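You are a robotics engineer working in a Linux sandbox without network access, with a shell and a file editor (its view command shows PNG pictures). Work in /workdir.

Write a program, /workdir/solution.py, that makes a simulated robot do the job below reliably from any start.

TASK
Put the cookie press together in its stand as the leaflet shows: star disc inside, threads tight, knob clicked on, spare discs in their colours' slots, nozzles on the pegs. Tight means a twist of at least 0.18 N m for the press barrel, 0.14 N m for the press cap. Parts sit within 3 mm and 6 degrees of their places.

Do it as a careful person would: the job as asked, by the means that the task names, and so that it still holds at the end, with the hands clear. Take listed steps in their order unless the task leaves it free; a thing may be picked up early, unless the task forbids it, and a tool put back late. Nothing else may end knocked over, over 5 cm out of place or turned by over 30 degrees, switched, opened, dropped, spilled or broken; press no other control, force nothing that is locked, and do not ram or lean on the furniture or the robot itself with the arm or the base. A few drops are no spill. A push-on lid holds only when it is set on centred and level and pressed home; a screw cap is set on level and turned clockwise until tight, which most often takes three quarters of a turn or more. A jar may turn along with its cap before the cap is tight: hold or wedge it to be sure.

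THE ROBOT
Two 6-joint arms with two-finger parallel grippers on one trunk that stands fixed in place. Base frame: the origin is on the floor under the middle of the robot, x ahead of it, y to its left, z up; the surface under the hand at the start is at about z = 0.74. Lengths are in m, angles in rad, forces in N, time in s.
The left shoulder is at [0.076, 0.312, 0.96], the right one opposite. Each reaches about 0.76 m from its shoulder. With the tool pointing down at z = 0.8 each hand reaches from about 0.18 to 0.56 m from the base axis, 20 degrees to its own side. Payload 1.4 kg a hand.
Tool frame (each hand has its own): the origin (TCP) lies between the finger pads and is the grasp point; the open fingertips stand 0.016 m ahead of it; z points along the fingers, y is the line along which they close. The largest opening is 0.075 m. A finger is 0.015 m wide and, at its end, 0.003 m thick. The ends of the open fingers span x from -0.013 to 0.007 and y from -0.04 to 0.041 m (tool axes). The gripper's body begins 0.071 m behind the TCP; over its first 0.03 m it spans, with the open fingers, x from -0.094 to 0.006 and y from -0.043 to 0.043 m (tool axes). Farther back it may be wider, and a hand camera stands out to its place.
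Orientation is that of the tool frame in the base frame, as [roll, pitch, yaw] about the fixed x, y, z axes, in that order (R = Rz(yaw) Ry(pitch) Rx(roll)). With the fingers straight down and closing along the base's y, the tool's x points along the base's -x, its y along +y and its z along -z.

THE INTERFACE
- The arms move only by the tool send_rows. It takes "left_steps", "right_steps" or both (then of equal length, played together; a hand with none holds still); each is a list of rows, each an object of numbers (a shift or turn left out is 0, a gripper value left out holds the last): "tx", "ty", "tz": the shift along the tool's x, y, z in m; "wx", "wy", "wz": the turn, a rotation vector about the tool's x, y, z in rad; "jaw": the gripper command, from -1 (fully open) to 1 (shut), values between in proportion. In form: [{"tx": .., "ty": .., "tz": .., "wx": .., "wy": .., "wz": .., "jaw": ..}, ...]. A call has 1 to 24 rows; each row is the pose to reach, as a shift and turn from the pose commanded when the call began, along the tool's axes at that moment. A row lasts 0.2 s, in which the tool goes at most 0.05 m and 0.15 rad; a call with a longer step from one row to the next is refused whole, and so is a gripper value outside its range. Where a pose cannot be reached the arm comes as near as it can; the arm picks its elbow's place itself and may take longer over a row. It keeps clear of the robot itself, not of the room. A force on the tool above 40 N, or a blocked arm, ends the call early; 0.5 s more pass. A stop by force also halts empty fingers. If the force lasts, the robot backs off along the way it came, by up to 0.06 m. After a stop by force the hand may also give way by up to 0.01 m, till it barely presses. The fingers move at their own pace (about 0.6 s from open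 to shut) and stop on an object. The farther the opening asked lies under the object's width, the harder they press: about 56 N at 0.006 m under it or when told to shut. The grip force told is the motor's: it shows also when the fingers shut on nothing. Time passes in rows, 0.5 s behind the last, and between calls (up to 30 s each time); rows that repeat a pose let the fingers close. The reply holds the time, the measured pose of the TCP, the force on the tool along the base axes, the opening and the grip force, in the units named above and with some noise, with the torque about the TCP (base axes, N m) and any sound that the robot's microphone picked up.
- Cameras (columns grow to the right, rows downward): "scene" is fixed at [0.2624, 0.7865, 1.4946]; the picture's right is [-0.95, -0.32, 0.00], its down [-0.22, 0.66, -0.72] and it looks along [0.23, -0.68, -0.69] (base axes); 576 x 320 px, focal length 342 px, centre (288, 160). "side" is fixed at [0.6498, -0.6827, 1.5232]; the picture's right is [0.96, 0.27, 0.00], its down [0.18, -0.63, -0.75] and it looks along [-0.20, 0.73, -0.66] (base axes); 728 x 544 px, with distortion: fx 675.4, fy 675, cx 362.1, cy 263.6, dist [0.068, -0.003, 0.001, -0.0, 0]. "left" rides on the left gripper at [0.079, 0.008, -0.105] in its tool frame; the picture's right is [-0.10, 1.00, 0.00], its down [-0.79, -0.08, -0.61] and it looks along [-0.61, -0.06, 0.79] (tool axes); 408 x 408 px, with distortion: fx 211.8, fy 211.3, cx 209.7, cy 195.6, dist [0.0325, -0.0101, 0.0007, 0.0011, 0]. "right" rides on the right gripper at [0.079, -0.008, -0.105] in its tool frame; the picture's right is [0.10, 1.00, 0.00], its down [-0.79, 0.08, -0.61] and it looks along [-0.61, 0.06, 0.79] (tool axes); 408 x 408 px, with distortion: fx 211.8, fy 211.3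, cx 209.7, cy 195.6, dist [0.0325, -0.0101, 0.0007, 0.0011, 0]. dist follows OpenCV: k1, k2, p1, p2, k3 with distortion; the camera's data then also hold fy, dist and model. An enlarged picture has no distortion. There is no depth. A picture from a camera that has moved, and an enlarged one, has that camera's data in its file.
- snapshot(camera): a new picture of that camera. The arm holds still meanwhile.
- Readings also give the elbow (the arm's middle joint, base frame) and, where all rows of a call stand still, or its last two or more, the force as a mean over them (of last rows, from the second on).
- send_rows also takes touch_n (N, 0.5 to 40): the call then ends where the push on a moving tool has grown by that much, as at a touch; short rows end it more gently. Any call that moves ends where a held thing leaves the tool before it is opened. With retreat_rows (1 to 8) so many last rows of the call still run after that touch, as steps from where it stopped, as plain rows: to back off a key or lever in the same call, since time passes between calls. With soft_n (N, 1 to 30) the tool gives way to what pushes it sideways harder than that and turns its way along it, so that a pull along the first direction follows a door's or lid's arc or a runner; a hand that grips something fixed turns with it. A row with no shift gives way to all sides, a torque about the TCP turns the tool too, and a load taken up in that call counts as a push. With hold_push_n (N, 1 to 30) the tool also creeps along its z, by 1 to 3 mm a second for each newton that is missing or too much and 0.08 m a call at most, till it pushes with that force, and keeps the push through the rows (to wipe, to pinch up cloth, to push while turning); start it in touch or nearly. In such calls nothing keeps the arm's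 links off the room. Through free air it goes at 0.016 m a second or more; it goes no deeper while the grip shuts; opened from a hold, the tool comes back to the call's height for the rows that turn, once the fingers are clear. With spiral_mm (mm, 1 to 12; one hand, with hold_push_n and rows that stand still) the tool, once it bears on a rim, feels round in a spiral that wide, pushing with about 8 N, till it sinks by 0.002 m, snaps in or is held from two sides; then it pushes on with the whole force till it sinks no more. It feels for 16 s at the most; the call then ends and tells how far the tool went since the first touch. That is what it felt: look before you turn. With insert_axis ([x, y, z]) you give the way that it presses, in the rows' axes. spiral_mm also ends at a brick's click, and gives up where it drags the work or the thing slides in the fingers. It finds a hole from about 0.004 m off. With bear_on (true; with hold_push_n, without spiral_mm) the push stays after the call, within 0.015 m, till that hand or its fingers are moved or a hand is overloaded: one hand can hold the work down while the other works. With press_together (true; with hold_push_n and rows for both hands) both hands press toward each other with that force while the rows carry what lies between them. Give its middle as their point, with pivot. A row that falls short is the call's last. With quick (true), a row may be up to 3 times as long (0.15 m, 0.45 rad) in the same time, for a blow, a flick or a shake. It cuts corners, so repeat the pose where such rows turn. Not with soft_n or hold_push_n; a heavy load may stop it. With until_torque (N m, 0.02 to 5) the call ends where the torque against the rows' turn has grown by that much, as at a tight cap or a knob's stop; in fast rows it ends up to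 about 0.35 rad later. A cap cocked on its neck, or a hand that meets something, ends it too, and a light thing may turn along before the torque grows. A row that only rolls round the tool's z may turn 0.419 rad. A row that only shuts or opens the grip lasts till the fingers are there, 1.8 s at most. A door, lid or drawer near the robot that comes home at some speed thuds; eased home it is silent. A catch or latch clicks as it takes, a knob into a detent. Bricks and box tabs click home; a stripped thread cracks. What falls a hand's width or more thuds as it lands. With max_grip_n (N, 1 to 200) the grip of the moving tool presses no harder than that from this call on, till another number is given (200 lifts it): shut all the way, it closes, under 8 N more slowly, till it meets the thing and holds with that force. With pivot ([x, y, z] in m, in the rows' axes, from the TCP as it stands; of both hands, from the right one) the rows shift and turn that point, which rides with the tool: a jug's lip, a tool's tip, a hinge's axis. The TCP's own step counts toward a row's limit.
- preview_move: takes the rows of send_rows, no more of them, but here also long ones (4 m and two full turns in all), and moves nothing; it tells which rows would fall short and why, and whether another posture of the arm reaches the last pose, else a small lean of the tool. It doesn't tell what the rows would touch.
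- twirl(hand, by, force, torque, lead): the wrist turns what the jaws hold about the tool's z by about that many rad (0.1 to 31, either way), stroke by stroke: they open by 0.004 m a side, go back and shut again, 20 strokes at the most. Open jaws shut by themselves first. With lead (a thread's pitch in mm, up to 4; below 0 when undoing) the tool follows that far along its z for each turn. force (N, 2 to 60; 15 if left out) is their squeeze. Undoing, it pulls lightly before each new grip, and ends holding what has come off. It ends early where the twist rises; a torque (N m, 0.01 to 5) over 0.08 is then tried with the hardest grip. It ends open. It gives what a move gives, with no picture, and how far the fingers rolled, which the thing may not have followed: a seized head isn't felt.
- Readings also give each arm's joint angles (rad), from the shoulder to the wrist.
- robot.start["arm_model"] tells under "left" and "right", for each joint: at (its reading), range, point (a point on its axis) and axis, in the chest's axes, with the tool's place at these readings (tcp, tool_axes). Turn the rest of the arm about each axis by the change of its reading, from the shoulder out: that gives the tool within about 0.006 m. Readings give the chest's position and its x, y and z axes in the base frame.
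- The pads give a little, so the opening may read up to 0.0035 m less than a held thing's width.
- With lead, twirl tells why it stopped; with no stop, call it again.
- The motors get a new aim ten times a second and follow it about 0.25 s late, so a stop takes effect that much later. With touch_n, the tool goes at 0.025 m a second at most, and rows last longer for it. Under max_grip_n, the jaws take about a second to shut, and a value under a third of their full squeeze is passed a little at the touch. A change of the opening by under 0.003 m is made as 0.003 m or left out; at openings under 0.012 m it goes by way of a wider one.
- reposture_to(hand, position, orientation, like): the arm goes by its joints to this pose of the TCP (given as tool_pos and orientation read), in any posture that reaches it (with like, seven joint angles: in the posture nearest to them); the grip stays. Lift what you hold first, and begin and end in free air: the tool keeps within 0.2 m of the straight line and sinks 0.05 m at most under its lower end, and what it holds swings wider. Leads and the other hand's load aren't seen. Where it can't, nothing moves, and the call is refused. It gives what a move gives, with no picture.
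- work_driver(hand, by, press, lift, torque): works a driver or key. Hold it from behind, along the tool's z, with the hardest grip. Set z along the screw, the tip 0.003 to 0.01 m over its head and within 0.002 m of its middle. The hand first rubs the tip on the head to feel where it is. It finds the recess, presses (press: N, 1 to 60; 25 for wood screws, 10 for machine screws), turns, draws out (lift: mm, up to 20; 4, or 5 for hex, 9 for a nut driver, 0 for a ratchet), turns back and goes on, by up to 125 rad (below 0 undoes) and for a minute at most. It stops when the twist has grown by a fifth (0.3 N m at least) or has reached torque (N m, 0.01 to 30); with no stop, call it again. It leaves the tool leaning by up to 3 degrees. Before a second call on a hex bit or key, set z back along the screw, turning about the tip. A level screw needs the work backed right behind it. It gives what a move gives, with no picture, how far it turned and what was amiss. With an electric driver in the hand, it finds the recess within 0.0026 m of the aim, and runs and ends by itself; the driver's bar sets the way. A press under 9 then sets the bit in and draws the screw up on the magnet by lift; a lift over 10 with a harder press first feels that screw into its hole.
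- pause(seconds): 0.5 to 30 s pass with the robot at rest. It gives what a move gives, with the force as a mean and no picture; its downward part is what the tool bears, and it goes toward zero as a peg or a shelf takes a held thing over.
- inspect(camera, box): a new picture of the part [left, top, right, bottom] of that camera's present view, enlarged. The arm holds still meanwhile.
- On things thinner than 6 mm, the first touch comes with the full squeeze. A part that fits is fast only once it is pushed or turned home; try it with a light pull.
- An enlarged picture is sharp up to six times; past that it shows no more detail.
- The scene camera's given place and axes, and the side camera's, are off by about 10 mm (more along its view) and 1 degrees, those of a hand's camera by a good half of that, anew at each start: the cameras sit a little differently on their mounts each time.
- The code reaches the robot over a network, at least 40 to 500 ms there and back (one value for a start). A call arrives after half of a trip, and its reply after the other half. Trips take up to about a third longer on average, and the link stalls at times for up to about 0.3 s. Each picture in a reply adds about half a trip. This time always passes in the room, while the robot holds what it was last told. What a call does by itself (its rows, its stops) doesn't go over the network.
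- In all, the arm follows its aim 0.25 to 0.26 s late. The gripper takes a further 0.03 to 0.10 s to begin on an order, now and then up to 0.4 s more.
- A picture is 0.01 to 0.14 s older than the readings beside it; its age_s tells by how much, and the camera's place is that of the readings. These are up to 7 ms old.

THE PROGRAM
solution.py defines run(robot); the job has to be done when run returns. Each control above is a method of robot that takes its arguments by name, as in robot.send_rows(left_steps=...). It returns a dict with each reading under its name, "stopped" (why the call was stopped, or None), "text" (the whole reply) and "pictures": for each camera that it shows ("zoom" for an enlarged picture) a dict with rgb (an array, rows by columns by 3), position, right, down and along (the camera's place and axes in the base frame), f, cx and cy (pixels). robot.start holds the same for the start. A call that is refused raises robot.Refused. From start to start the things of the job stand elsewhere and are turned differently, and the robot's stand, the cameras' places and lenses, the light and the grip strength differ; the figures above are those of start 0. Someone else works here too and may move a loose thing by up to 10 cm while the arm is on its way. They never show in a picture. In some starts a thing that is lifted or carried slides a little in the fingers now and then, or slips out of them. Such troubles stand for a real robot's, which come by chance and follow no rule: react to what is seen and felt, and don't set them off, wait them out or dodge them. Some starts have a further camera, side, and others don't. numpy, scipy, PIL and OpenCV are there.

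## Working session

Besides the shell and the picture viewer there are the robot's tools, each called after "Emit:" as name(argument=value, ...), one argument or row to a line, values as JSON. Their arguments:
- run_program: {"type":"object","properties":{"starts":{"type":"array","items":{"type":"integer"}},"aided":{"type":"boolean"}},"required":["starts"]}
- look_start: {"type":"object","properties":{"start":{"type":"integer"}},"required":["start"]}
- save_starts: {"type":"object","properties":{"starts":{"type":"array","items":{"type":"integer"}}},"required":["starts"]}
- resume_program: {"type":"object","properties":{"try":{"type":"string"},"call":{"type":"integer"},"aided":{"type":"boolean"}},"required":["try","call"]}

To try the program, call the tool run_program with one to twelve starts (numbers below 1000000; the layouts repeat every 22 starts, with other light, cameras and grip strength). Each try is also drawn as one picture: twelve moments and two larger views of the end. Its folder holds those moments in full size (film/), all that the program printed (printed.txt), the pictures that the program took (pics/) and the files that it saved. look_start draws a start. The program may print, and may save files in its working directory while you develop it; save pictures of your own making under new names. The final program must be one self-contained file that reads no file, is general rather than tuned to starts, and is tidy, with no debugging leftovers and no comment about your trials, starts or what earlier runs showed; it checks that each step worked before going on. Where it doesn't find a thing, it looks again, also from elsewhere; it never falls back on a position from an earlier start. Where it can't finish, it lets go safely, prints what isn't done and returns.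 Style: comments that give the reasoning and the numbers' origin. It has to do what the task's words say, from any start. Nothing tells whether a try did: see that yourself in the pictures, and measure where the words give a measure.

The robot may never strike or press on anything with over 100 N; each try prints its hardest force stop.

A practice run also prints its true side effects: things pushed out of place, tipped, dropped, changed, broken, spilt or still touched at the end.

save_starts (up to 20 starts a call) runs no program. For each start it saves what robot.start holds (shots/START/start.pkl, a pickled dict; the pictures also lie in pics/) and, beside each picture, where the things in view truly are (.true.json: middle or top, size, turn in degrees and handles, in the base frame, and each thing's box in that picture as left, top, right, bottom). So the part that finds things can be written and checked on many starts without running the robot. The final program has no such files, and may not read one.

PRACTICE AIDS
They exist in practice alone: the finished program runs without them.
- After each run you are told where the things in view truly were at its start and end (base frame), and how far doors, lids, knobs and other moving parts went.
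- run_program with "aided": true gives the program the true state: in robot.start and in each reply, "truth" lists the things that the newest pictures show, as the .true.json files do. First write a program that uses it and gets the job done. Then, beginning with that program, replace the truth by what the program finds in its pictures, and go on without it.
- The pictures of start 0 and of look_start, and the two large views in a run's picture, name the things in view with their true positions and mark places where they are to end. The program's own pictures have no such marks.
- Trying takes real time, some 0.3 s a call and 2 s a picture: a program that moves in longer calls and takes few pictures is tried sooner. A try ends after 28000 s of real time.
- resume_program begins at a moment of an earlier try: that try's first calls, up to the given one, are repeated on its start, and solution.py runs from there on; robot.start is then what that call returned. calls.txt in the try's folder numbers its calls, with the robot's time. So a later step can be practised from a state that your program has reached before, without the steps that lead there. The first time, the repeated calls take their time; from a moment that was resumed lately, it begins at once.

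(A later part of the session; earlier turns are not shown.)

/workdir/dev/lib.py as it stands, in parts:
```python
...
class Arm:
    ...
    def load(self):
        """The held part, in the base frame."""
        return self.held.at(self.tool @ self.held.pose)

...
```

```bash
cd /workdir; cat src/70_hands.py src/80_job.py dev/m1.py dev/m2.py dev/hooks.py dev/world.py dev/util.py dev/build.py dev/pt.py
```

```text
# --------------------------------------------------------------------------
# Handling: taking, passing, lowering, screwing and pressing.
# --------------------------------------------------------------------------

class Hands:
    def __init__(self, bench, planner):
        self.bench, self.planner = bench, planner

    def spot(self, arm, thing, freedom, margin=12 * MM, points=None):
        """Look at a thing from where the arm is, and fit its pose."""
        other = self.bench.other(arm)
        view = arm.look(thing.corners if points is None else points, margin, others=other.body())
        loads = [hand.load for hand in (arm, other) if hand.held and hand.held.name != thing.name]
        found = match([view], thing, freedom, [*self.bench.around(thing.name), *loads])
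        note("spot", thing.name, found.score, found.count, step_between(thing.pose, found.thing.pose) / spread(1, 1, 1, 1), thing=found.thing)
        return found

    def check_load(self, arm):
        """See how the part sits in the fingers; it can slide and pivot between the pads."""
        load = arm.load
        wobble = 4 if load.shape is DISC and arm.width > 0.02 else 1  # a disc held by its rim
        freedom = np.kron(np.eye(2), arm.tool[:3, :3]) * np.r_[3 * MM, 0.5 * MM, 3 * MM, np.radians([wobble, 6, wobble])]
        found = self.spot(arm, load, about(carry(arm.tool, (0, 0, 8 * MM)) - load.middle) @ freedom, 8 * MM)
        if found.score < 0.35:
            raise Setback(f"the {load.name} is not in the hand as it should be")
        arm.held = load.at(inverse(arm.tool) @ found.thing.pose)

    def close_on(self, hold, thing, tool):
        """Come up to a part, see where it is, and shut the fingers on it."""
        arm, grip = hold.arm, hold.grip
        self.bench.go(arm, arm.model.solve(tool @ STANDOFF), grip.opening)
        for stage, doubt in ((shift(z=-25 * MM), spread(5, 2.5, 2, 5)), (np.eye(4), spread(1.5, 1.5, 1, 1))):
            found = self.spot(arm, thing, doubt)
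            if found.score < 0.35:
                raise Setback(f"the {thing.name} is not where it was")
            thing, tool = found.thing, found.thing.pose @ inverse(thing.pose) @ tool
            if np.linalg.norm(step_between(arm.tool, tool)[3:]) > 2.5 * DEG:
                arm.follow(np.array([arm.q, arm.model.solve(tool @ STANDOFF)]), 0.015)
            arm.settle(tool @ stage, PADS, *((1.2 * MM, 1.2 * MM) if stage[2, 3] == 0 else (2.5 * MM, 4 * MM)))
        arm.grip(KINDS[thing.name].squeeze)
        note("gripped", arm.width, grip.width, arm.reading("gripper_force"))
        if not -4.5 * MM < arm.width - grip.width < 2.5 * MM:
            arm.release(grip.opening)
            raise Setback(f"the fingers missed the {thing.name}")
        arm.held = thing.at(inverse(tool) @ thing.pose)

    def take(self, hold, thing):
        arm = hold.arm
        self.bench.park(self.bench.other(arm))
        self.close_on(hold, thing, arm.model.tool(self.planner.stance(hold, thing)[0]))
        del self.bench.things[thing.name]
        arm.glide(0.03 * UP, PADS)
        self.check_load(arm)

    def let_go(self, arm):
        """Open the fingers a little and draw them back."""
        arm.release(min(arm.width + PLAY, OPEN))
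        arm.glide(rotate(arm.tool, STANDOFF[:3, 3]), PADS, 8 * MM)

    def pass_over(self, giver, taker):
        postures = self.planner.meeting(giver.arm.held.name, giver, taker)
        self.bench.go(giver.arm, postures[0])
        grip = inverse(giver.arm.model.tool(postures[0]) @ giver.arm.held.pose) @ taker.arm.model.tool(postures[1])
        self.check_load(giver.arm)
        self.close_on(taker, giver.arm.load, giver.arm.load.pose @ grip)
        self.let_go(giver.arm)
        self.bench.park(giver.arm)
        self.check_load(taker.arm)

    def locate(self, arm, goal, guides):
        """Where a seat is as this camera sees it: by the stand, then by the parts that it meets."""
        correction = np.eye(4)
        for name in guides:
            thing = self.bench.things[name]
            if name == "stand":
                found = self.spot(arm, thing, about(goal.middle - thing.middle) * spread(2.5, 2, 0.4, 0.6), 0.07, goal.middle[None])
            else:
                found = self.spot(arm, thing.at(correction @ thing.pose), spread(0.7, 1, 0.4, 0.7), 5 * MM)
            if found.score > 0.4:
                correction = found.thing.pose @ inverse(thing.pose)
        return goal.at(correction @ goal.pose)

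    def line_up(self, arm, target, entry, guides):
        """Hold the part just over where it goes in. Returns its goal and its leading point."""
        self.bench.park(self.bench.other(arm))
        posture, _ = self.planner.stance(Hold(arm, Grip(inverse(arm.held.pose), arm.width)), target)
        goal = target = target.at(arm.model.tool(posture) @ arm.held.pose)
        for _ in range(3):
            self.bench.go(arm, arm.model.solve(shift(z=entry + 0.018) @ goal.pose @ inverse(arm.held.pose)))
            self.check_load(arm)
            goal = self.locate(arm, target, guides)
            note("askew", step_between(arm.load.pose, goal.pose) / spread(1, 1, 1, 1))
            if np.linalg.norm(step_between(arm.load.pose, goal.pose)[3:]) < 1.6 * DEG:
                break
        tool = goal.pose @ inverse(arm.held.pose)
        point = carry(inverse(tool), (*goal.middle[:2], goal.corners[:, 2].min()))
        arm.settle(shift(z=entry + 4 * MM) @ tool, point, 0.9 * MM, 3 * MM, 6)
        return tool, point

    def lower(self, arm, tool, point, within=1.5 * MM):
        """Lower the part till it bears; where it catches on a rim, feel round for the way in."""
        def left():
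            return (carry(arm.tool, point) - carry(tool, point))[2]

        arm.glide(-(left() + 8 * MM) * UP, point, 3 * MM)
        note("lowered", (carry(arm.tool, point) - carry(tool, point)) / MM, arm.reading("wrist_force"))
        for radius in (5 * MM, 9 * MM):
            if left() < within:
                return
            angles = np.arange(1, 25) * np.pi / 3.5
            sway = np.c_[np.cos(angles), np.sin(angles)] * radius * np.sin(np.linspace(0.2, np.pi, 24))[:, None]
            arm.send(arm.model.unchain(shift(*sway.T, -4 * MM) @ arm.model.chain(arm.aim)[-1]))
            note("wiggled", (carry(arm.tool, point) - carry(tool, point)) / MM, arm.reading("wrist_force"))
        if left() > within:
            raise Setback(f"the {arm.held.name} does not go in")

    def set_down(self, arm, target):
        self.lower(arm, *self.line_up(arm, target, 5 * MM, ()), 6 * MM)
        self.bench.things[target.name] = arm.load
        self.let_go(arm)


# --------------------------------------------------------------------------
# The job.
# --------------------------------------------------------------------------

@dataclass
class Seat:
    pose: np.ndarray  # in the stand's frame
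    entry: float  # how far above its seat a part is clear of what it goes into
    guides: tuple = ("stand",)


SEATS = {
    **{f"{colour} disc": Seat(shift(SLOT_X * MM, y * MM, (DECK + 23.5) * MM) @ rx(np.pi / 2) @ shift(z=-MM), 14 * MM)
       for colour, y in zip(("red", "green", "blue"), (33, -33, 0))},
    **{name: Seat(shift(x * MM, y * MM, DECK * MM), 13 * MM) for name, (x, y) in zip(NOZZLES, PEGS)},
    "ring": Seat(shift(z=DECK * MM), 8 * MM),
    "star disc": Seat(shift(z=21.5 * MM), 17 * MM, ("stand", "ring")),
    "barrel": Seat(shift(z=23.5 * MM), 15 * MM, ("stand", "ring")),
    "plunger": Seat(shift(z=23.5 * MM), 85 * MM, ("stand", "barrel")),
    "cap": Seat(shift(z=94 * MM), 42 * MM, ("stand", "barrel", "plunger")),
    "knob": Seat(shift(z=122 * MM), 14 * MM, ("stand", "cap", "plunger")),
}


class Job:
    def __init__(self, robot):
        self.bench = Bench(robot)
        self.calibration = Calibration(self.bench)
        self.planner = Planner(self.bench)
        self.hands = Hands(self.bench, self.planner)

    def seat(self, name):
        return Thing(name, KINDS[name].shape, self.bench.things["stand"].pose @ SEATS[name].pose)

    def bring(self, target):
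        """Get a part into a hand in which it can go to its target. Returns that arm."""
        for _ in range(8):
            arm = next((arm for arm in self.bench.arms if arm.held), None)
            start = Hold(arm, Grip(inverse(arm.held.pose), arm.width)) if arm else self.bench.things[target.name]
            steps, cost = self.planner.plan(start, target)
            note("plan", target.name, cost, *map(show, steps))
            if not steps:
                break
            if steps[0] is target:
                return arm
            if not arm:
                self.hands.take(steps[0], start)
            elif isinstance(steps[0], Hold):
                self.hands.pass_over(start, steps[0])
            else:
                self.hands.set_down(arm, steps[0])
        raise Setback(f"no way to get the {target.name} to its place")
import sys;sys.path.insert(0,'/workdir/dev')
from summ import truth as saved_truth
EXTRA={}
def layout(robot):
    st=[t for t in robot.start['truth'] if 'stand' in t['name']][0]
    for s in range(22):
        T=saved_truth(s);u=[t for t in T if 'stand' in t['name']][0]
        if np.allclose(u['centre'],st['centre'],atol=.002): return T
def run(robot):
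    global TAG
    T=layout(robot);EXTRA['T']=T
    st=[t for t in T if 'stand' in t['name']][0]
    b=Bench(robot);b.things['stand']=Thing('stand',STAND,shift(*st['centre'][:2],TABLE)@rz(st['yaw']*DEG))
    c=Calibration(b)
    for a in b.arms:
        sg=1 if a.side=='left' else -1
        TAG='mount';c.find_mount(a)
        for y in (.44,.12):
            cam=shift(.19,sg*y,1.14)@ry(-57*DEG)@rz(np.pi/2)@rx(np.pi)
            q=a.model.solve(cam@inverse(a.model.mount))
            b.go(a,q,0.);TAG="pan";a.panorama(b.other(a).body())
        TAG='cal';c.measure(a)
        note('stand',b.things['stand'].pose[:3,3],heading(b.things['stand'].pose)/DEG,st)
        for k in range(4):
            g=nudge(a.tool,np.r_[b.random.normal(size=3)*(.01 if k<2 else .002),0,0,0]);note('test');a.settle(g)
        off=b.things['stand'].pose[:3,3]-(*st['centre'][:2],TABLE)
        for t in T:
            if 'size' not in t or t['size'][0]>.1 or (t['centre'][1]>st['centre'][1])!=(sg>0): continue
            if 'disc' in t['name'] or 'nozzle' in t['name'] and t['tilt']<5: continue
            p=np.array(t['centre'])+off;ch=b.viewpoints(a,p,.2,.33,8000)
            if not len(ch): note('no view',t['name']);continue
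            e=unit(a.model.camera(ch)[:,:3,3]-p);i=e[:,2].argmin();j=(e@e[i]).argmin()
            for i in (i,j):
                b.go(a,ch[i]);TAG=(t['name'],t['centre']);a.look(p[None],max(t['size'])/2+.015)
        b.park(a)
    EXTRA['sight']={a.side:c.sightings[a] for a in b.arms};EXTRA['stand']=b.things['stand'].pose
    EXTRA['errors']={a.side:a.model.errors for a in b.arms}
def run(robot):
    global TAG
    T=layout(robot);job=Job(robot);b=job.bench;c=job.calibration;h=job.hands;W=true_things(T);b.things['stand']=W['stand'].at(W['stand'].pose)
    for a in b.arms:
        c.find_mount(a);a.send([a.aim],0.);c.measure(a);b.park(a)
    M=b.things['stand'].pose@inverse(W['stand'].pose);b.things={n:t.at(M@t.pose) for n,t in W.items()}
    t=b.things['barrel'];t.pose=shift(*t.middle)@rz(np.arctan2(.943,-.334))@ry(np.pi/2)@shift(*-BARREL.middle)
    for name,seat in SEATS.items():
        checkpoint(job,name);TAG=name
        target=job.seat(name);entry=seat.entry
        if name=='star disc': target=target.at(shift(z=.025)@target.pose);entry=-.004
        arm=job.bring(target)
        tool,point=h.line_up(arm,target,entry,seat.guides)
        if name!='star disc': h.lower(arm,tool,point,.012 if name=='barrel' else .0015);h.check_load(arm);arm.relax()
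        if name=='barrel': checkpoint(job,'screw');return
        h.let_go(arm);b.things[name]=job.seat(name)
        h.spot(arm,h.locate(arm,job.seat(name),('stand',)),spread(2,2,3,3))
import pickle, time, traceback
np.set_printoptions(precision=1,suppress=True,linewidth=200)
class _Rec:
    def __init__(s,r):
        s.r=r;s.start=r.start;s.Refused=r.Refused;s.log=[];s.views=[];s.n=0;s.t=r.start.get('t',0);s.truth=r.start.get('truth');s.simreal=0
    def __getattr__(s,name):
        def f(**k):
            s.n+=1;t=time.time();o=getattr(s.r,name)(**k);s.simreal+=time.time()-t;s.t=o.get('t',s.t)
            if o.get('truth'): s.truth=o['truth']
            s.log.append((s.n,name,k,{a:b for a,b in o.items() if a!='pictures'}))
            if name!='inspect':
                ex=[l for l in o['text'].split('\n') if not l.startswith(('t:','left_','right_','chest','left joints allow','right joints allow'))]
                if ex: note('   <<',name,' | '.join(ex))
            return o
        return f
_R=None;_F=None;_T0=time.time()
def note(*a,thing=None):
    if thing is not None: _R.views[-1].setdefault('things',[]).append((thing.name,thing.pose.copy()))
    print(f'[{_R.n} {_R.t:.0f}s]',*[round(float(x),4) if isinstance(x,(float,np.floating)) else ' '.join(str(x).split()) if isinstance(x,np.ndarray) else x for x in a],file=_F,flush=True)
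_look=Arm.look;_pan=Arm.panorama
def _look2(self,*a,**k):
    v=_look(self,*a,**k)
    return v if 'box' in k else _keep(self,v)
Arm.panorama=lambda self,*a:_keep(self,_pan(self,*a))
def _keep(self,v):
    _R.views.append(dict(n=_R.n,side=self.side,q=self.q,width=self.width,pose=v.pose,mount=self.model.mount.copy(),rgb=cv2.imencode('.png',v.rgb)[1],f=v.focal,c=v.centre+.5,tag=globals().get('TAG'),errors=self.model.errors.copy(),truth=_R.log[-1][3].get('truth'),held=(self.held.name,self.held.pose.copy()) if self.held else None,readings={a:b for a,b in self.readings.items() if a.startswith(('left_','right_','chest'))}))
    return v
Arm.look=_look2
def wrap(f):
    def g(robot):
        global _R,_F
        _R=_Rec(robot);_F=open('log.txt','w')
        try: f(_R)
        except Exception:
            note(traceback.format_exc());print(traceback.format_exc()[-600:])
        finally:
            note('real',round(time.time()-_T0),'in calls',round(_R.simreal))
            pickle.dump(dict(log=_R.log,views=_R.views,start=robot.start,extra=globals().get('EXTRA')),open('log.pkl','wb'))
    return g
exec(open('/workdir/dev/world.py').read())
EXTRA={}
def _shapes(): return {k:v for k,v in globals().items() if isinstance(v,Shape)}
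def checkpoint(job,label):
    b=job.bench;b.arms[0].call('pause',seconds=.5);S={id(v):k for k,v in _shapes().items()}
    enc=lambda t:(t.name,S.get(id(t.shape)) or [s.corners for s in t.shape.solids],t.pose.copy())
    EXTRA.setdefault('cp',{})[_R.n]=dict(label=label,things=[enc(t) for t in b.things.values()],readings={k:v for k,v in b.arms[0].readings.items() if k!='pictures'},done=list(getattr(job,'done',[])),
        arms=[dict(errors=a.model.errors.copy(),mount=a.model.mount,held=a.held and enc(a.held),sight=list(job.calibration.sightings[a]),d={k:np.copy(getattr(a,k)) for k in('aim','band','band_weight','lag')},known=a.aim_known) for a in b.arms])
    note('CHECKPOINT',label)
def restore(robot,folder,n):
    L=pickle.load(open(f'/workdir/runs/{folder}/log.pkl','rb'));c=L['extra']['cp'][n];robot.start=L['extra'].get('start',L['start']);EXTRA['start']=robot.start;job=Job(robot);b=job.bench;robot.n=n
    dec=lambda e:Thing(e[0],_shapes()[e[1]] if isinstance(e[1],str) else Shape([Solid(c/MM) for c in e[1]]),e[2])
    b.things.clear();b.things.update({e[0]:dec(e) for e in c['things']});b.arms[0].readings.update(c['readings']);job.done=c['done']
    for a,s in zip(b.arms,c['arms']):
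        a.model.set_errors(s['errors']);a.model.mount=s['mount'];a.held=s['held'] and dec(s['held']);job.calibration.sightings[a]=s['sight'];a.__dict__.update(s['d']);a.aim_known=s['known']
    return job
"""truth -> things (development only); exec'd with the library in scope"""
import sys;sys.path.insert(0,'/workdir/dev')
from summ import truth as saved_truth
import json as _json,glob as _glob,os as _os
NAMES={'six-sided press ring':'ring','star disc':'star disc','heart disc':'red disc','flower disc':'blue disc','bar disc':'green disc','press plunger':'plunger','press barrel':'barrel','press cap':'cap','press knob':'knob'}
def true_things(T):
    out={};nz=list(NOZZLES)
    for t in T:
        n=t['name']
        if 'stand' in n: out['stand']=Thing('stand',STAND,shift(*t['centre'][:2],TABLE)@rz(t['yaw']*DEG))
        elif 'board' in n: n=n.replace('drying ','');out[n]=Thing(n,SLOTTED_BOARD if 'slot' in n else PLAIN_BOARD,shift(*t['centre'][:2],TABLE)@rz(t['yaw']*DEG))
        elif 'towel' in n: out['towel']=Thing('towel',Shape([prism(np.array([(-156,-89),(-131,-28),(-3,55),(110,60),(119,-80)]),0,55)]),shift(*t['centre'][:2],TABLE))
        elif 'nozzle' in n or n in NAMES:
            n=nz.pop(0) if 'nozzle' in n else NAMES[n];s=KINDS[n].shape
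            out[n]=Thing(n,s,shift(*t['centre'])@rz(t['yaw']*DEG)@rx(t['tilt']*DEG)@shift(*-s.middle))
    return out
def show(n):
    if isinstance(n,Hold):
        g=n.grip;return f"{n.arm.side[0].upper()}{g.width*1000:.0f}/{180-np.degrees(np.arctan2(g.tool[0,2],g.tool[2,2]))%360:.0f}"
    return f"({n.middle[0]:.2f},{n.middle[1]:.2f},t{np.degrees(np.arccos(n.axis[2].clip(-1,1))):.0f})"
def layout(robot):
    st=[t for t in robot.start['truth'] if 'stand' in t['name']][0]
    for s in range(22):
        T=saved_truth(s);u=[t for t in T if 'stand' in t['name']][0]
        if np.allclose(u['centre'],st['centre'],atol=.002): return T
import sys,os,glob,json,pickle,time
sys.path.insert(0,'/workdir/dev')
os.system('python3 /workdir/dev/build.py')
import lib
from lib import *
from mont import mont
from summ import truth
np.set_printoptions(precision=3,suppress=True,linewidth=200)
def picture(f):
    c={k:(np.array(v) if isinstance(v,list) else v) for k,v in json.load(open(f[:-4]+'.json')).items()}
    im=cv2.imread(f)[...,::-1]
    if 'dist' in c:
        K=np.array([[c['f'],0,c['cx']-.5],[0,c.get('fy',c['f']),c['cy']-.5],[0,0,1]]);K2=K.copy();K2[1,1]=c['f']
        m=cv2.initUndistortRectifyMap(K,c['dist'].astype(float),None,K2,im.shape[1::-1],cv2.CV_32FC1);im=cv2.remap(im,*m,cv2.INTER_CUBIC,borderMode=cv2.BORDER_REPLICATE)
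    c['rgb']=im;return c
def draw(v,things,k=2,others=(),gamma=.8,crop=None):
    im=cv2.resize((255*(v.rgb[...,::-1]/255.)**gamma).astype(np.uint8),None,fx=k,fy=k,interpolation=cv2.INTER_CUBIC)
    for t in things:
        for u in Trace(v,t,[o for o in others if o is not t]).pixels: cv2.circle(im,tuple(np.round(((u+.5)*k-.5)*16).astype(int)),int(8*k),(255,0,255),-1,cv2.LINE_AA,4)
    if crop is not None:
        u=(v.project(things[0].middle)*k).astype(int);r=int(crop*v.scale(things[0].middle)*k);im=cv2.getRectSubPix(im,(2*r,2*r),(float(u[0]),float(u[1])))
    return im
def rundir(n): return glob.glob(f'/workdir/runs/{int(n[0]):03d}_start{n[1]}' if isinstance(n,tuple) else f'/workdir/runs/{int(n):03d}_*')[0]
class Fake:
    class Refused(Exception): pass
    def __init__(s,start): s.start=start
class Run:
    def __init__(s,n):
        s.dir=rundir(n);s.__dict__.update(pickle.load(open(s.dir+'/log.pkl','rb')));s.no=int(s.dir.split('start')[-1].split('_')[0])
        s.readings=dict(s.start);s.arms={h:Arm(Fake(s.start),h,s.readings) for h in('left','right')};s.byn={v['n']:v for v in s.views}
    def view(s,r,own=True):
        if not isinstance(r,dict): r=s.byn[r]
        a=s.arms[r['side']];s.readings.update(r['readings'])
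        if own: a.model.set_errors(r['errors']);a.model.mount=r['mount']
        v=View(dict(rgb=cv2.imdecode(r['rgb'],1),f=r['f'],cx=r['c'][0],cy=r['c'][1]),a.model.camera(a.q),[*a.body()[:2],a.palm_front()]);v.rec=r;v.arm=a;return v
"""build.py [final | <devmain file>]: concatenate src into solution.py"""
import glob,sys
src=''.join(open(f).read() for f in sorted(glob.glob('/workdir/src/*.py')))
open('/workdir/dev/lib.py','w').write(src+'\n\ndef note(*a,**k): pass\n')
if len(sys.argv)>1:
    if sys.argv[1]=='final':
        out=''.join(l for l in src.splitlines(True) if not l.strip().startswith('note(')).rstrip()+'\n'
    else:
        out=src+'\n'+open('/workdir/dev/hooks.py').read()+'\n'+open(sys.argv[1]).read()+'\nrun=wrap(run)\n'
    open('/workdir/solution.py','w').write(out)
from util import *
SH={'ring':'RING','disc':'DISC','nozzle':'NOZZLE','barrel':'BARREL','plunger':'PLUNGER','cap':'CAP','knob':'KNOB'}
def true_thing(t,off=(0,0,0)):
    k=t['name'].split()[-1]
    if k=='stand': return Thing('stand',STAND,shift(*off)@shift(*t['centre'][:2],TABLE)@rz(t['yaw']*DEG))
    if k not in SH: return None
    s=getattr(lib,SH[k])
    R=rz(t['yaw']*DEG)@rx(t['tilt']*DEG)
    return Thing(t['name'],s,shift(*off)@shift(*t['centre'])@R@shift(*-s.middle))
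def hough(v,th,rs,zs,side=None):
    gx,gy,g=v.slopes;a=np.linspace(0,2*np.pi,120,endpoint=False)
    e=carry(inverse(th.pose),v.eye)
    if side: a=np.arctan2(e[1],e[0])+np.linspace(-1.1,1.1,60)+(np.pi if side<0 else 0)
    R,Z,A=np.meshgrid(rs,zs,a);P=np.stack([R*np.cos(A),R*np.sin(A),Z],-1).reshape(-1,3)*MM;Tn=np.stack([-np.sin(A),np.cos(A),0*A],-1).reshape(-1,3)
    u=v.project(carry(th.pose,P));t=unit(v.project(carry(th.pose,P+1e-5*Tn))-u)
    u=u.astype(np.float32).reshape(len(zs),-1,2);t=t.reshape(len(zs),-1,2)
    X,Y=(cv2.remap(k,u[...,0],u[...,1],1) for k in(gx,gy))
    s=(np.abs(X*t[...,1]-Y*t[...,0])-np.abs(X*t[...,0]+Y*t[...,1])).clip(0)**.6
    return s.reshape(R.shape).mean(2)
def grid(im,r0,z1,k):
    im=im.copy()
    for r in range(int(r0),int(r0+im.shape[1]/k)+1):
        x=int((r-r0)*k);cv2.line(im,(x,0),(x,im.shape[0] if r%5==0 else 6),(110,110,110),1)
        if r%5==0: cv2.putText(im,str(r),(x+2,20),0,.45,(255,255,255))
    for z in range(int(z1-im.shape[0]/k),int(z1)+1):
        y=int((z1-z)*k);cv2.line(im,(0,y),(im.shape[1] if z%5==0 else 6,y),(110,110,110),1)
        if z%5==0: cv2.putText(im,str(z),(8,y-2),0,.45,(255,255,255))
    return im
def hmap(vs,ths,r0,r1,z0,z1,side=None,k=16):
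    rs=np.arange(r0,r1,.125)+.0625;zs=np.arange(z1,z0,-.125)-.0625
    H=[hough(v,t,rs,zs,side) for v,t in zip(vs,ths)];H=[(h/h.max())**1.5*255 for h in H]
    im=np.dstack([H[0],H[-1],H[0]]).astype(np.uint8)
    return grid(cv2.resize(im,None,fx=k/8,fy=k/8),r0,z1,k)
def section(v,th,r,z0,z1,k=16):
    e=carry(inverse(th.pose),v.eye);s=unit(np.cross(UP,e));R,Z=np.meshgrid(np.arange(-r,r,1/k),np.arange(z1,z0,-1/k))
    u=v.project(carry(th.pose,((R[...,None]*s+Z[...,None]*UP)*MM).reshape(-1,3))).reshape(*R.shape,2).astype(np.float32)
    im=cv2.remap(v.rgb[...,::-1].copy(),u[...,0],u[...,1],cv2.INTER_CUBIC).astype(float);m=np.median(im,(0,1));im=(128+(im-m)*2.5).clip(0,255).astype(np.uint8)
    return grid(im,-r,z1,k)
def fitted(r,n,T,fr=None):
    v=r.view(n);t=[t for t in T if t.get('centre')==v.rec['tag'][1]][0];th=true_thing(t,(-.015,-.006,0))
    m=match([v],th,spread(5,.7,.5,6) if fr is None else fr);m=match([v],m.thing,spread(2,.3,.5,2),search=False)
    print(n,t['name'],round(m.score,2),m.count,step_between(th.pose,m.thing.pose)/spread(1,1,1,1));return v,m.thing
def recal(r):
    b=Bench(Fake(r.start));b.things['stand']=Thing('stand',STAND,r.extra['stand'].copy());c=Calibration(b)
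    for a in b.arms:
        rec=[v for v in r.views if v['side']==a.side][-1];a.model.mount=rec['mount'];c.sightings[a]=r.extra['sight'][a.side]
    return b,c
def pans(r):
    out=[]
    for rec in r.views:
        if rec['tag']=='pan':
            last=[v for v in r.views if v['side']==rec['side']][-1];a=r.arms[rec['side']];a.model.mount=last['mount'];a.model.set_errors(r.extra['errors'][a.side] if 'errors' in r.extra else last['errors'])
            out.append(r.view(rec,False))
    return out
def to_mine(r):
    st=true_thing([t for t in r.extra['T'] if 'stand' in t['name']][0]);return r.extra['stand']@inverse(st.pose)
def closeups(r,word):
    out=[]
    for t in r.extra['T']:
        vs=[r.view(rec) for rec in r.views if isinstance(rec['tag'],tuple) and rec['tag'][1]==t.get('centre') and word in t['name']]
        if not vs: continue
        ths=[true_thing({**t,'yaw':y}) for y in (range(0,360,20) if 5<t['tilt']<175 and 'disc' not in t['name'] else [t['yaw']])]
        m=max((match(vs,th.at(to_mine(r)@th.pose),spread(4,1.5,1.5,7)) for th in ths),key=lambda m:m.score)
        ms=[match([v],m.thing,spread(1.5,1,.5,1)) for v in vs];print(r.no,t['name'],t['tilt'],round(m.score,2),[round(float(m.score),2) for m in ms],(m.thing.middle-carry(to_mine(r),t['centre']))*1000,(ms[0].thing.middle-ms[1].thing.middle)*1000)
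        out.append((vs,[m.thing for m in ms]))
    return out
def bundle(make,P,data,rounds=4,freedom=spread(3,3,1,1),prior=2.):
    """data: list of [view, pose, others]"""
    keys=list(P);P0=dict(P)
    for it in range(rounds):
        S=make(**P);Ss=[make(**{**P,k:P[k]+.002}) for k in keys];N=np.eye(len(keys))/prior**2;g=np.array([P0[k]-P[k] for k in keys])/prior**2;sc=[]
        for d in data:
            v,pose,others=d;m=match([v],Thing('x',S,pose),freedom,others,search=it==0);d[1]=pose=m.thing.pose;sc.append(m.score)
            if m.count<10: continue
            e=carry(inverse(pose),v.eye);p=S.outline(e)[0];ps=[s.outline(e)[0] for s in Ss]
            if any(len(x)!=len(p) for x in ps): continue
            t=Trace(v,m.thing,others);sh=v.shows(carry(pose,p),[m.thing,*others]);b=np.hypot(.6,.25e-3*t.scale)
            A=np.stack([dot(v.project(carry(pose,x[sh]))-t.pixels,t.across)/.002 for x in ps],1)/b;B=np.einsum('ni,nij->nj',t.across,t.rates)*freedom/b
            o=t.offsets((4 if it<2 else 2.5)*max(1,b))/b;f=np.isfinite(o);A,B,o=A[f],B[f],o[f];w=.25/(1+(o/(3 if it<2 else 1.5))**2)**2
            Bi=np.linalg.inv(B.T*w@B+np.eye(6));C=A.T*w@B;N+=A.T*w@A-C@Bi@C.T;g+=A.T@(w*o)-C@Bi@(B.T@(w*o))
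        st=np.linalg.solve(N,g);P={k:P[k]+s for k,s in zip(keys,st)};print(it,round(np.mean(sc),3),end=' ')
    print({k:f'{P[k]:.2f}~{s:.2f}' for k,s in zip(keys,np.sqrt(np.diag(np.linalg.inv(N))))});return P
```

View /workdir/start0/pics/000_side.png

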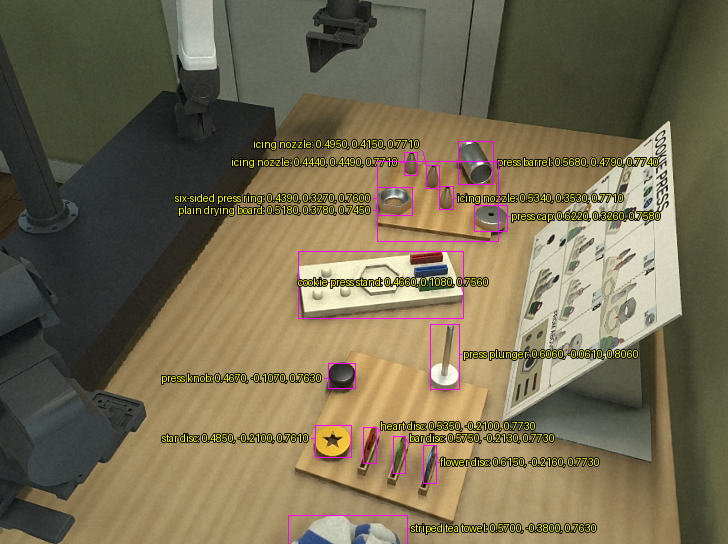

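```bash
cd /workdir; sed -n '/CHECKPOINT red/,$p' runs/017_start2/log.txt | cut -c1-220
```

```text
[58 124s] CHECKPOINT red disc
[58 124s] plan red disc 0.0474 R2/180 (0.50,0.10,t90)
[60 127s] spot red disc 0.9389 42 [ 3. -0.6 -0.4 -0. -0.3 0.6]
[60 127s]   settle [ 2.5 5.1 -13.7]
[61 129s]   settle [ 0.2 0.8 -0.3]
[62 129s] spot red disc 0.9045 65 [-0. -0.1 0.2 0. 0. 0. ]
[62 129s]   settle [ 1.9 9.2 -23.9]
[63 132s]   settle [-1.2 -1.4 -1. ]
[64 133s]   settle [-1. -0.4 -0.6]
[66 136s] gripped 0.0014 0.002 22.1
[68 138s] spot red disc 0.8739 48 [ 0.1 1.5 1.3 1.5 -0.1 -0.4]
[68 138s] plan red disc 0.0161 (0.50,0.10,t90)
[70 142s] spot red disc 0.9201 47 [-0.2 0.1 0.4 0.2 -0.1 -0. ]
[71 142s] spot stand 0.8857 136 [ 1.3 0.1 -0.9 -0.1 0.1 -0. ]
[71 142s] askew [ 3.7 1.2 -31.1 -0.1 -0.1 -0.1]
[71 142s]   settle [ 3.7 1.1 -13.1]
[72 145s]   settle [-2.6 -2.1 -3.4]
[73 146s]   settle [-1.8 -3.2 -4.1]
[74 147s]   settle [1.1 2.6 3.7]
[75 148s]   settle [ 1.9 -0.8 0.7]
[76 149s]   settle [-1.7 -0. -1.2]
[78 154s] lowered [4.8 7.8 0.8] [0.3 0.6 2.5]
[79 154s] spot red disc 0.9447 31 [-0.1 0.2 1.1 0.6 -0.6 -0. ]
[83 158s] spot stand 0.8707 152 [ 0.8 1.4 0.8 -0.1 0.1 0. ]
[84 158s] spot red disc 0.3744 50 [-0.3 0.9 0.2 -0.8 -0.2 -1.9]
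[85 160s] CHECKPOINT green disc
[85 160s] plan green disc 0.0487 R2/180 (0.52,0.04,t90)
[87 164s] spot green disc 0.9526 50 [ 1.3 -1.8 -0.5 -0. -0.1 -0.2]
[87 164s]   settle [ 1.8 5.8 -13.2]
[88 166s]   settle [-0.9 1.1 -0.9]
[89 166s] spot green disc 0.9572 49 [-0.2 0.3 0.7 -0. -0.2 0.3]
[89 166s]   settle [ 0.9 14.2 -21.8]
[90 168s]   settle [ 1. -0. 1.4]
[91 170s]   settle [ 2.1 -0.6 1.6]
[92 171s]   settle [-0. 1.6 0.1]
[95 174s] gripped 0.0015 0.002 21.6
[97 177s] spot green disc 0.9047 48 [ 0.2 0.7 -0.5 0.3 -0.1 -0.2]
[97 177s] plan green disc 0.008 (0.52,0.04,t90)
[99 181s] spot green disc 0.9142 47 [ 0.6 0. -0.6 0.1 0.1 0. ]
[100 181s] spot stand 0.9362 133 [ 0.9 0.8 -1.2 -0.2 0.1 0. ]
[100 181s] askew [ 1. 2. -32.1 -0.3 -0.2 0.1]
[100 181s]   settle [ 1.1 1.9 -14.1]
[101 183s]   settle [0.5 0.1 0.5]
[102 186s] lowered [ 1.8 1.5 -1. ] [-0.4 -1.1 3. ]
[103 186s] spot green disc 0.8201 22 [ 0.1 -0. -0.3 0. 0.2 -0. ]
[107 190s] spot stand 0.9224 143 [ 1.3 1.3 -0. -0.2 0.1 -0. ]
[108 190s] spot green disc 0.9123 47 [-0.1 0.4 -0.4 0.3 0.1 -0.2]
[109 192s] CHECKPOINT blue disc
[109 192s] plan blue disc 0.0704 R2/180 (0.51,0.07,t90)
[111 196s] spot blue disc 0.954 45 [ 2.4 -0.5 0.2 -0.1 -0.3 -0.2]
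[111 196s]   settle [ 3.8 7.5 -13.6]
[112 198s]   settle [-0.4 0.9 1.7]
[113 198s] spot blue disc 0.963 49 [-0.3 0.4 0.8 -0. -0.1 0.2]
[113 198s]   settle [ 1.5 14.1 -19.5]
[114 200s]   settle [ 0.7 -0.3 2.8]
[115 202s]   settle [0.7 1.2 1.9]
[116 203s]   settle [-0.3 -0.3 -0.1]
[118 206s] gripped 0.0015 0.002 22.0
[120 209s] spot blue disc 0.9267 47 [ 0.2 1.1 0.4 0.9 -0. -0.2]
[120 209s] plan blue disc 0.0126 (0.51,0.07,t90)
[122 214s] spot blue disc 0.8796 48 [ 1.8 -0.2 -0.4 -0.1 -0.6 -0. ]
[123 214s] spot stand 0.8469 156 [ 1.5 -0.5 -0.3 -0.2 0.1 -0.1]
[123 214s] askew [ 0.3 -1.2 -31.1 -0.3 0.6 -0.3]
[123 214s]   settle [ 0. -1.3 -13.1]
[124 216s]   settle [0.3 0.6 0.4]
[125 218s] lowered [ 0.2 1.4 -2.2] [-1.4 -0.6 3.2]
[126 218s] spot blue disc 0.8493 23 [-0.2 -0.1 -0.2 0. 0.2 -0.1]
[130 223s] spot stand 0.9124 183 [ 0.8 1. 0.4 -0.2 0.2 -0. ]
[131 223s] spot blue disc 0.934 47 [-0.2 0.5 0.2 -0.1 -0. 0.2]
[132 224s] CHECKPOINT first nozzle
[132 224s] plan first nozzle 0.0247 L25/38 (0.37,0.01,t0)
[135 232s] spot first nozzle 0.9127 45 [-2.4 -2. 0.6 0.1 -0.1 0. ]
[135 232s]   settle [ 6. -5.7 -10.3]
[136 234s]   settle [2.4 0.8 0. ]
[137 235s]   settle [-2.2 -1. -0.4]
[138 235s] spot first nozzle 0.8876 44 [-0.1 0.3 0.2 -0. 0. 0. ]
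[138 235s]   settle [ 11.9 -6.5 -19.9]
[139 237s]   settle [-1.1 -0.1 -1.1]
[141 240s] gripped 0.0237 0.025 10.7
[143 243s] spot first nozzle 0.9459 41 [-1.5 0.9 -0.9 -0.3 -0.7 0. ]
[143 243s] plan first nozzle 0.0077 (0.37,0.01,t0)
[145 247s] spot first nozzle 0.935 41 [-0.2 0.3 -0.1 0.2 -0.1 -0. ]
[146 247s] spot stand 0.7965 261 [-1.6 -0.5 1.2 0.2 -0. 0. ]
[146 247s] askew [ -2.3 0.5 -29.9 0.1 -0.1 0. ]
[146 247s]   settle [ -2.3 0.5 -12.9]
[147 249s]   settle [ 1. -0.1 -0.2]
[148 250s]   settle [ 0.3 -2. 1.7]
[149 251s]   settle [ 0.9 -0.9 1.2]
[150 252s]   settle [-1.1 1.1 0.2]
[151 253s]   settle [-0.6 1.1 0.1]
[153 257s] lowered [ 1.1 -0.7 -0.4] [-2. 2.2 7.7]
[154 257s] spot first nozzle 0.933 41 [-0.2 0.2 -0.1 0.3 0.4 -0. ]
[158 261s] spot stand 0.7908 220 [-1.2 -0.5 1.7 0.2 0. 0.1]
[159 261s] spot first nozzle 0.8768 45 [ 0.7 -1.1 0.2 -0.3 -0.7 -0. ]
[160 263s] CHECKPOINT second nozzle
[160 263s] plan second nozzle 0.0894 L25/-15 (0.33,-0.00,t0)
[160 263s] Traceback (most recent call last):
  File "solution.py", line 1537, in g
    try: f(_R)
         ~^^^^
  File "solution.py", line 1572, in run
    arm=job.bring(target)
  File "solution.py", line 1498, in bring
    self.hands.take(steps[0], start)
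    ~~~~~~~~~~~~~~~^^^^^^^^^^^^^^^^^
  File "solution.py", line 1379, in take
    self.close_on(hold, thing, arm.model.tool(self.planner.stance(hold, thing)[0]))
    ~~~~~~~~~~~~~^^^^^^^^^^^^^^^^^^^^^^^^^^^^^^^^^^^^^^^^^^^^^^^^^^^^^^^^^^^^^^^^^^
  File "solution.py", line 1360, in close_on
    self.bench.go(arm, arm.model.solve(tool @ STANDOFF), grip.opening)
    ~~~~~~~~~~~~~^^^^^^^^^^^^^^^^^^^^^^^^^^^^^^^^^^^^^^^^^^^^^^^^^^^^^
  File "solution.py", line 1054, in go
    arm.follow(self.route(arm, goal, max(arm.width, width or 0)), 0.045, width)
               ~~~~~~~~~~^^^^^^^^^^^^^^^^^^^^^^^^^^^^^^^^^^^^^^^
  File "solution.py", line 1049, in route
    raise Setback(f"no free way for the {arm.side} arm")
<run_path>.Setback: no free way for the left arm

[160 263s] real 248 in calls 236
```

```bash
cd /workdir; ls runs/017_start2 runs/017_start2/film; python3 - <<'E'
import pickle
L=pickle.load(open('runs/017_start2/log.pkl','rb'))
print(L['log'][70][3]['text'])
print(L['start']['text'][:3000])
E
```

```text
runs/017_start2:
calls.txt
film
film.png
log.pkl
log.txt
pics
printed.txt
solution.py

runs/017_start2/film:
00_0s.png
01_20s.png
02_43s.png
03_58s.png
04_76s.png
05_100s.png
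06_123s.png
07_146s.png
08_173s.png
09_196s.png
10_234s.png
11_263s.png
2.16 times; it has an f, cx and cy of its own
t: 0.0
left_tool_pos: [0.271, 0.4474, 0.9913]
left_orientation: [3.131, -0.003, -3.14]
left_wrist_force: [0.5, -0.4, 0.4]
left_torque: [0.0, 0.02, 0.0]
left_gripper_width: 0.075
left_gripper_force: 0.2
left_joint angles: [-0.518, 0.084, 0.0, 1.695, 1.361, 1.581, -0.517]
left_elbow: [0.0961, 0.3211, 1.2228]
right_tool_pos: [0.2525, -0.4796, 0.9625]
right_orientation: [-3.135, -0.005, -3.142]
right_wrist_force: [0.1, -0.4, 0.0]
right_torque: [0.0, 0.02, -0.02]
right_gripper_width: 0.075
right_gripper_force: 0.1
right_joint angles: [-0.644, 0.098, 0.0, 1.794, 1.25, 1.58, -0.644]
right_elbow: [0.0972, -0.3271, 1.2229]
chest position: [0.0001, -0.0, 0.96]
chest axes: [[1.0, 0.0, 0.0], [0.0, 1.0, 0.0], [0.0, 0.0, 1.0]]
```

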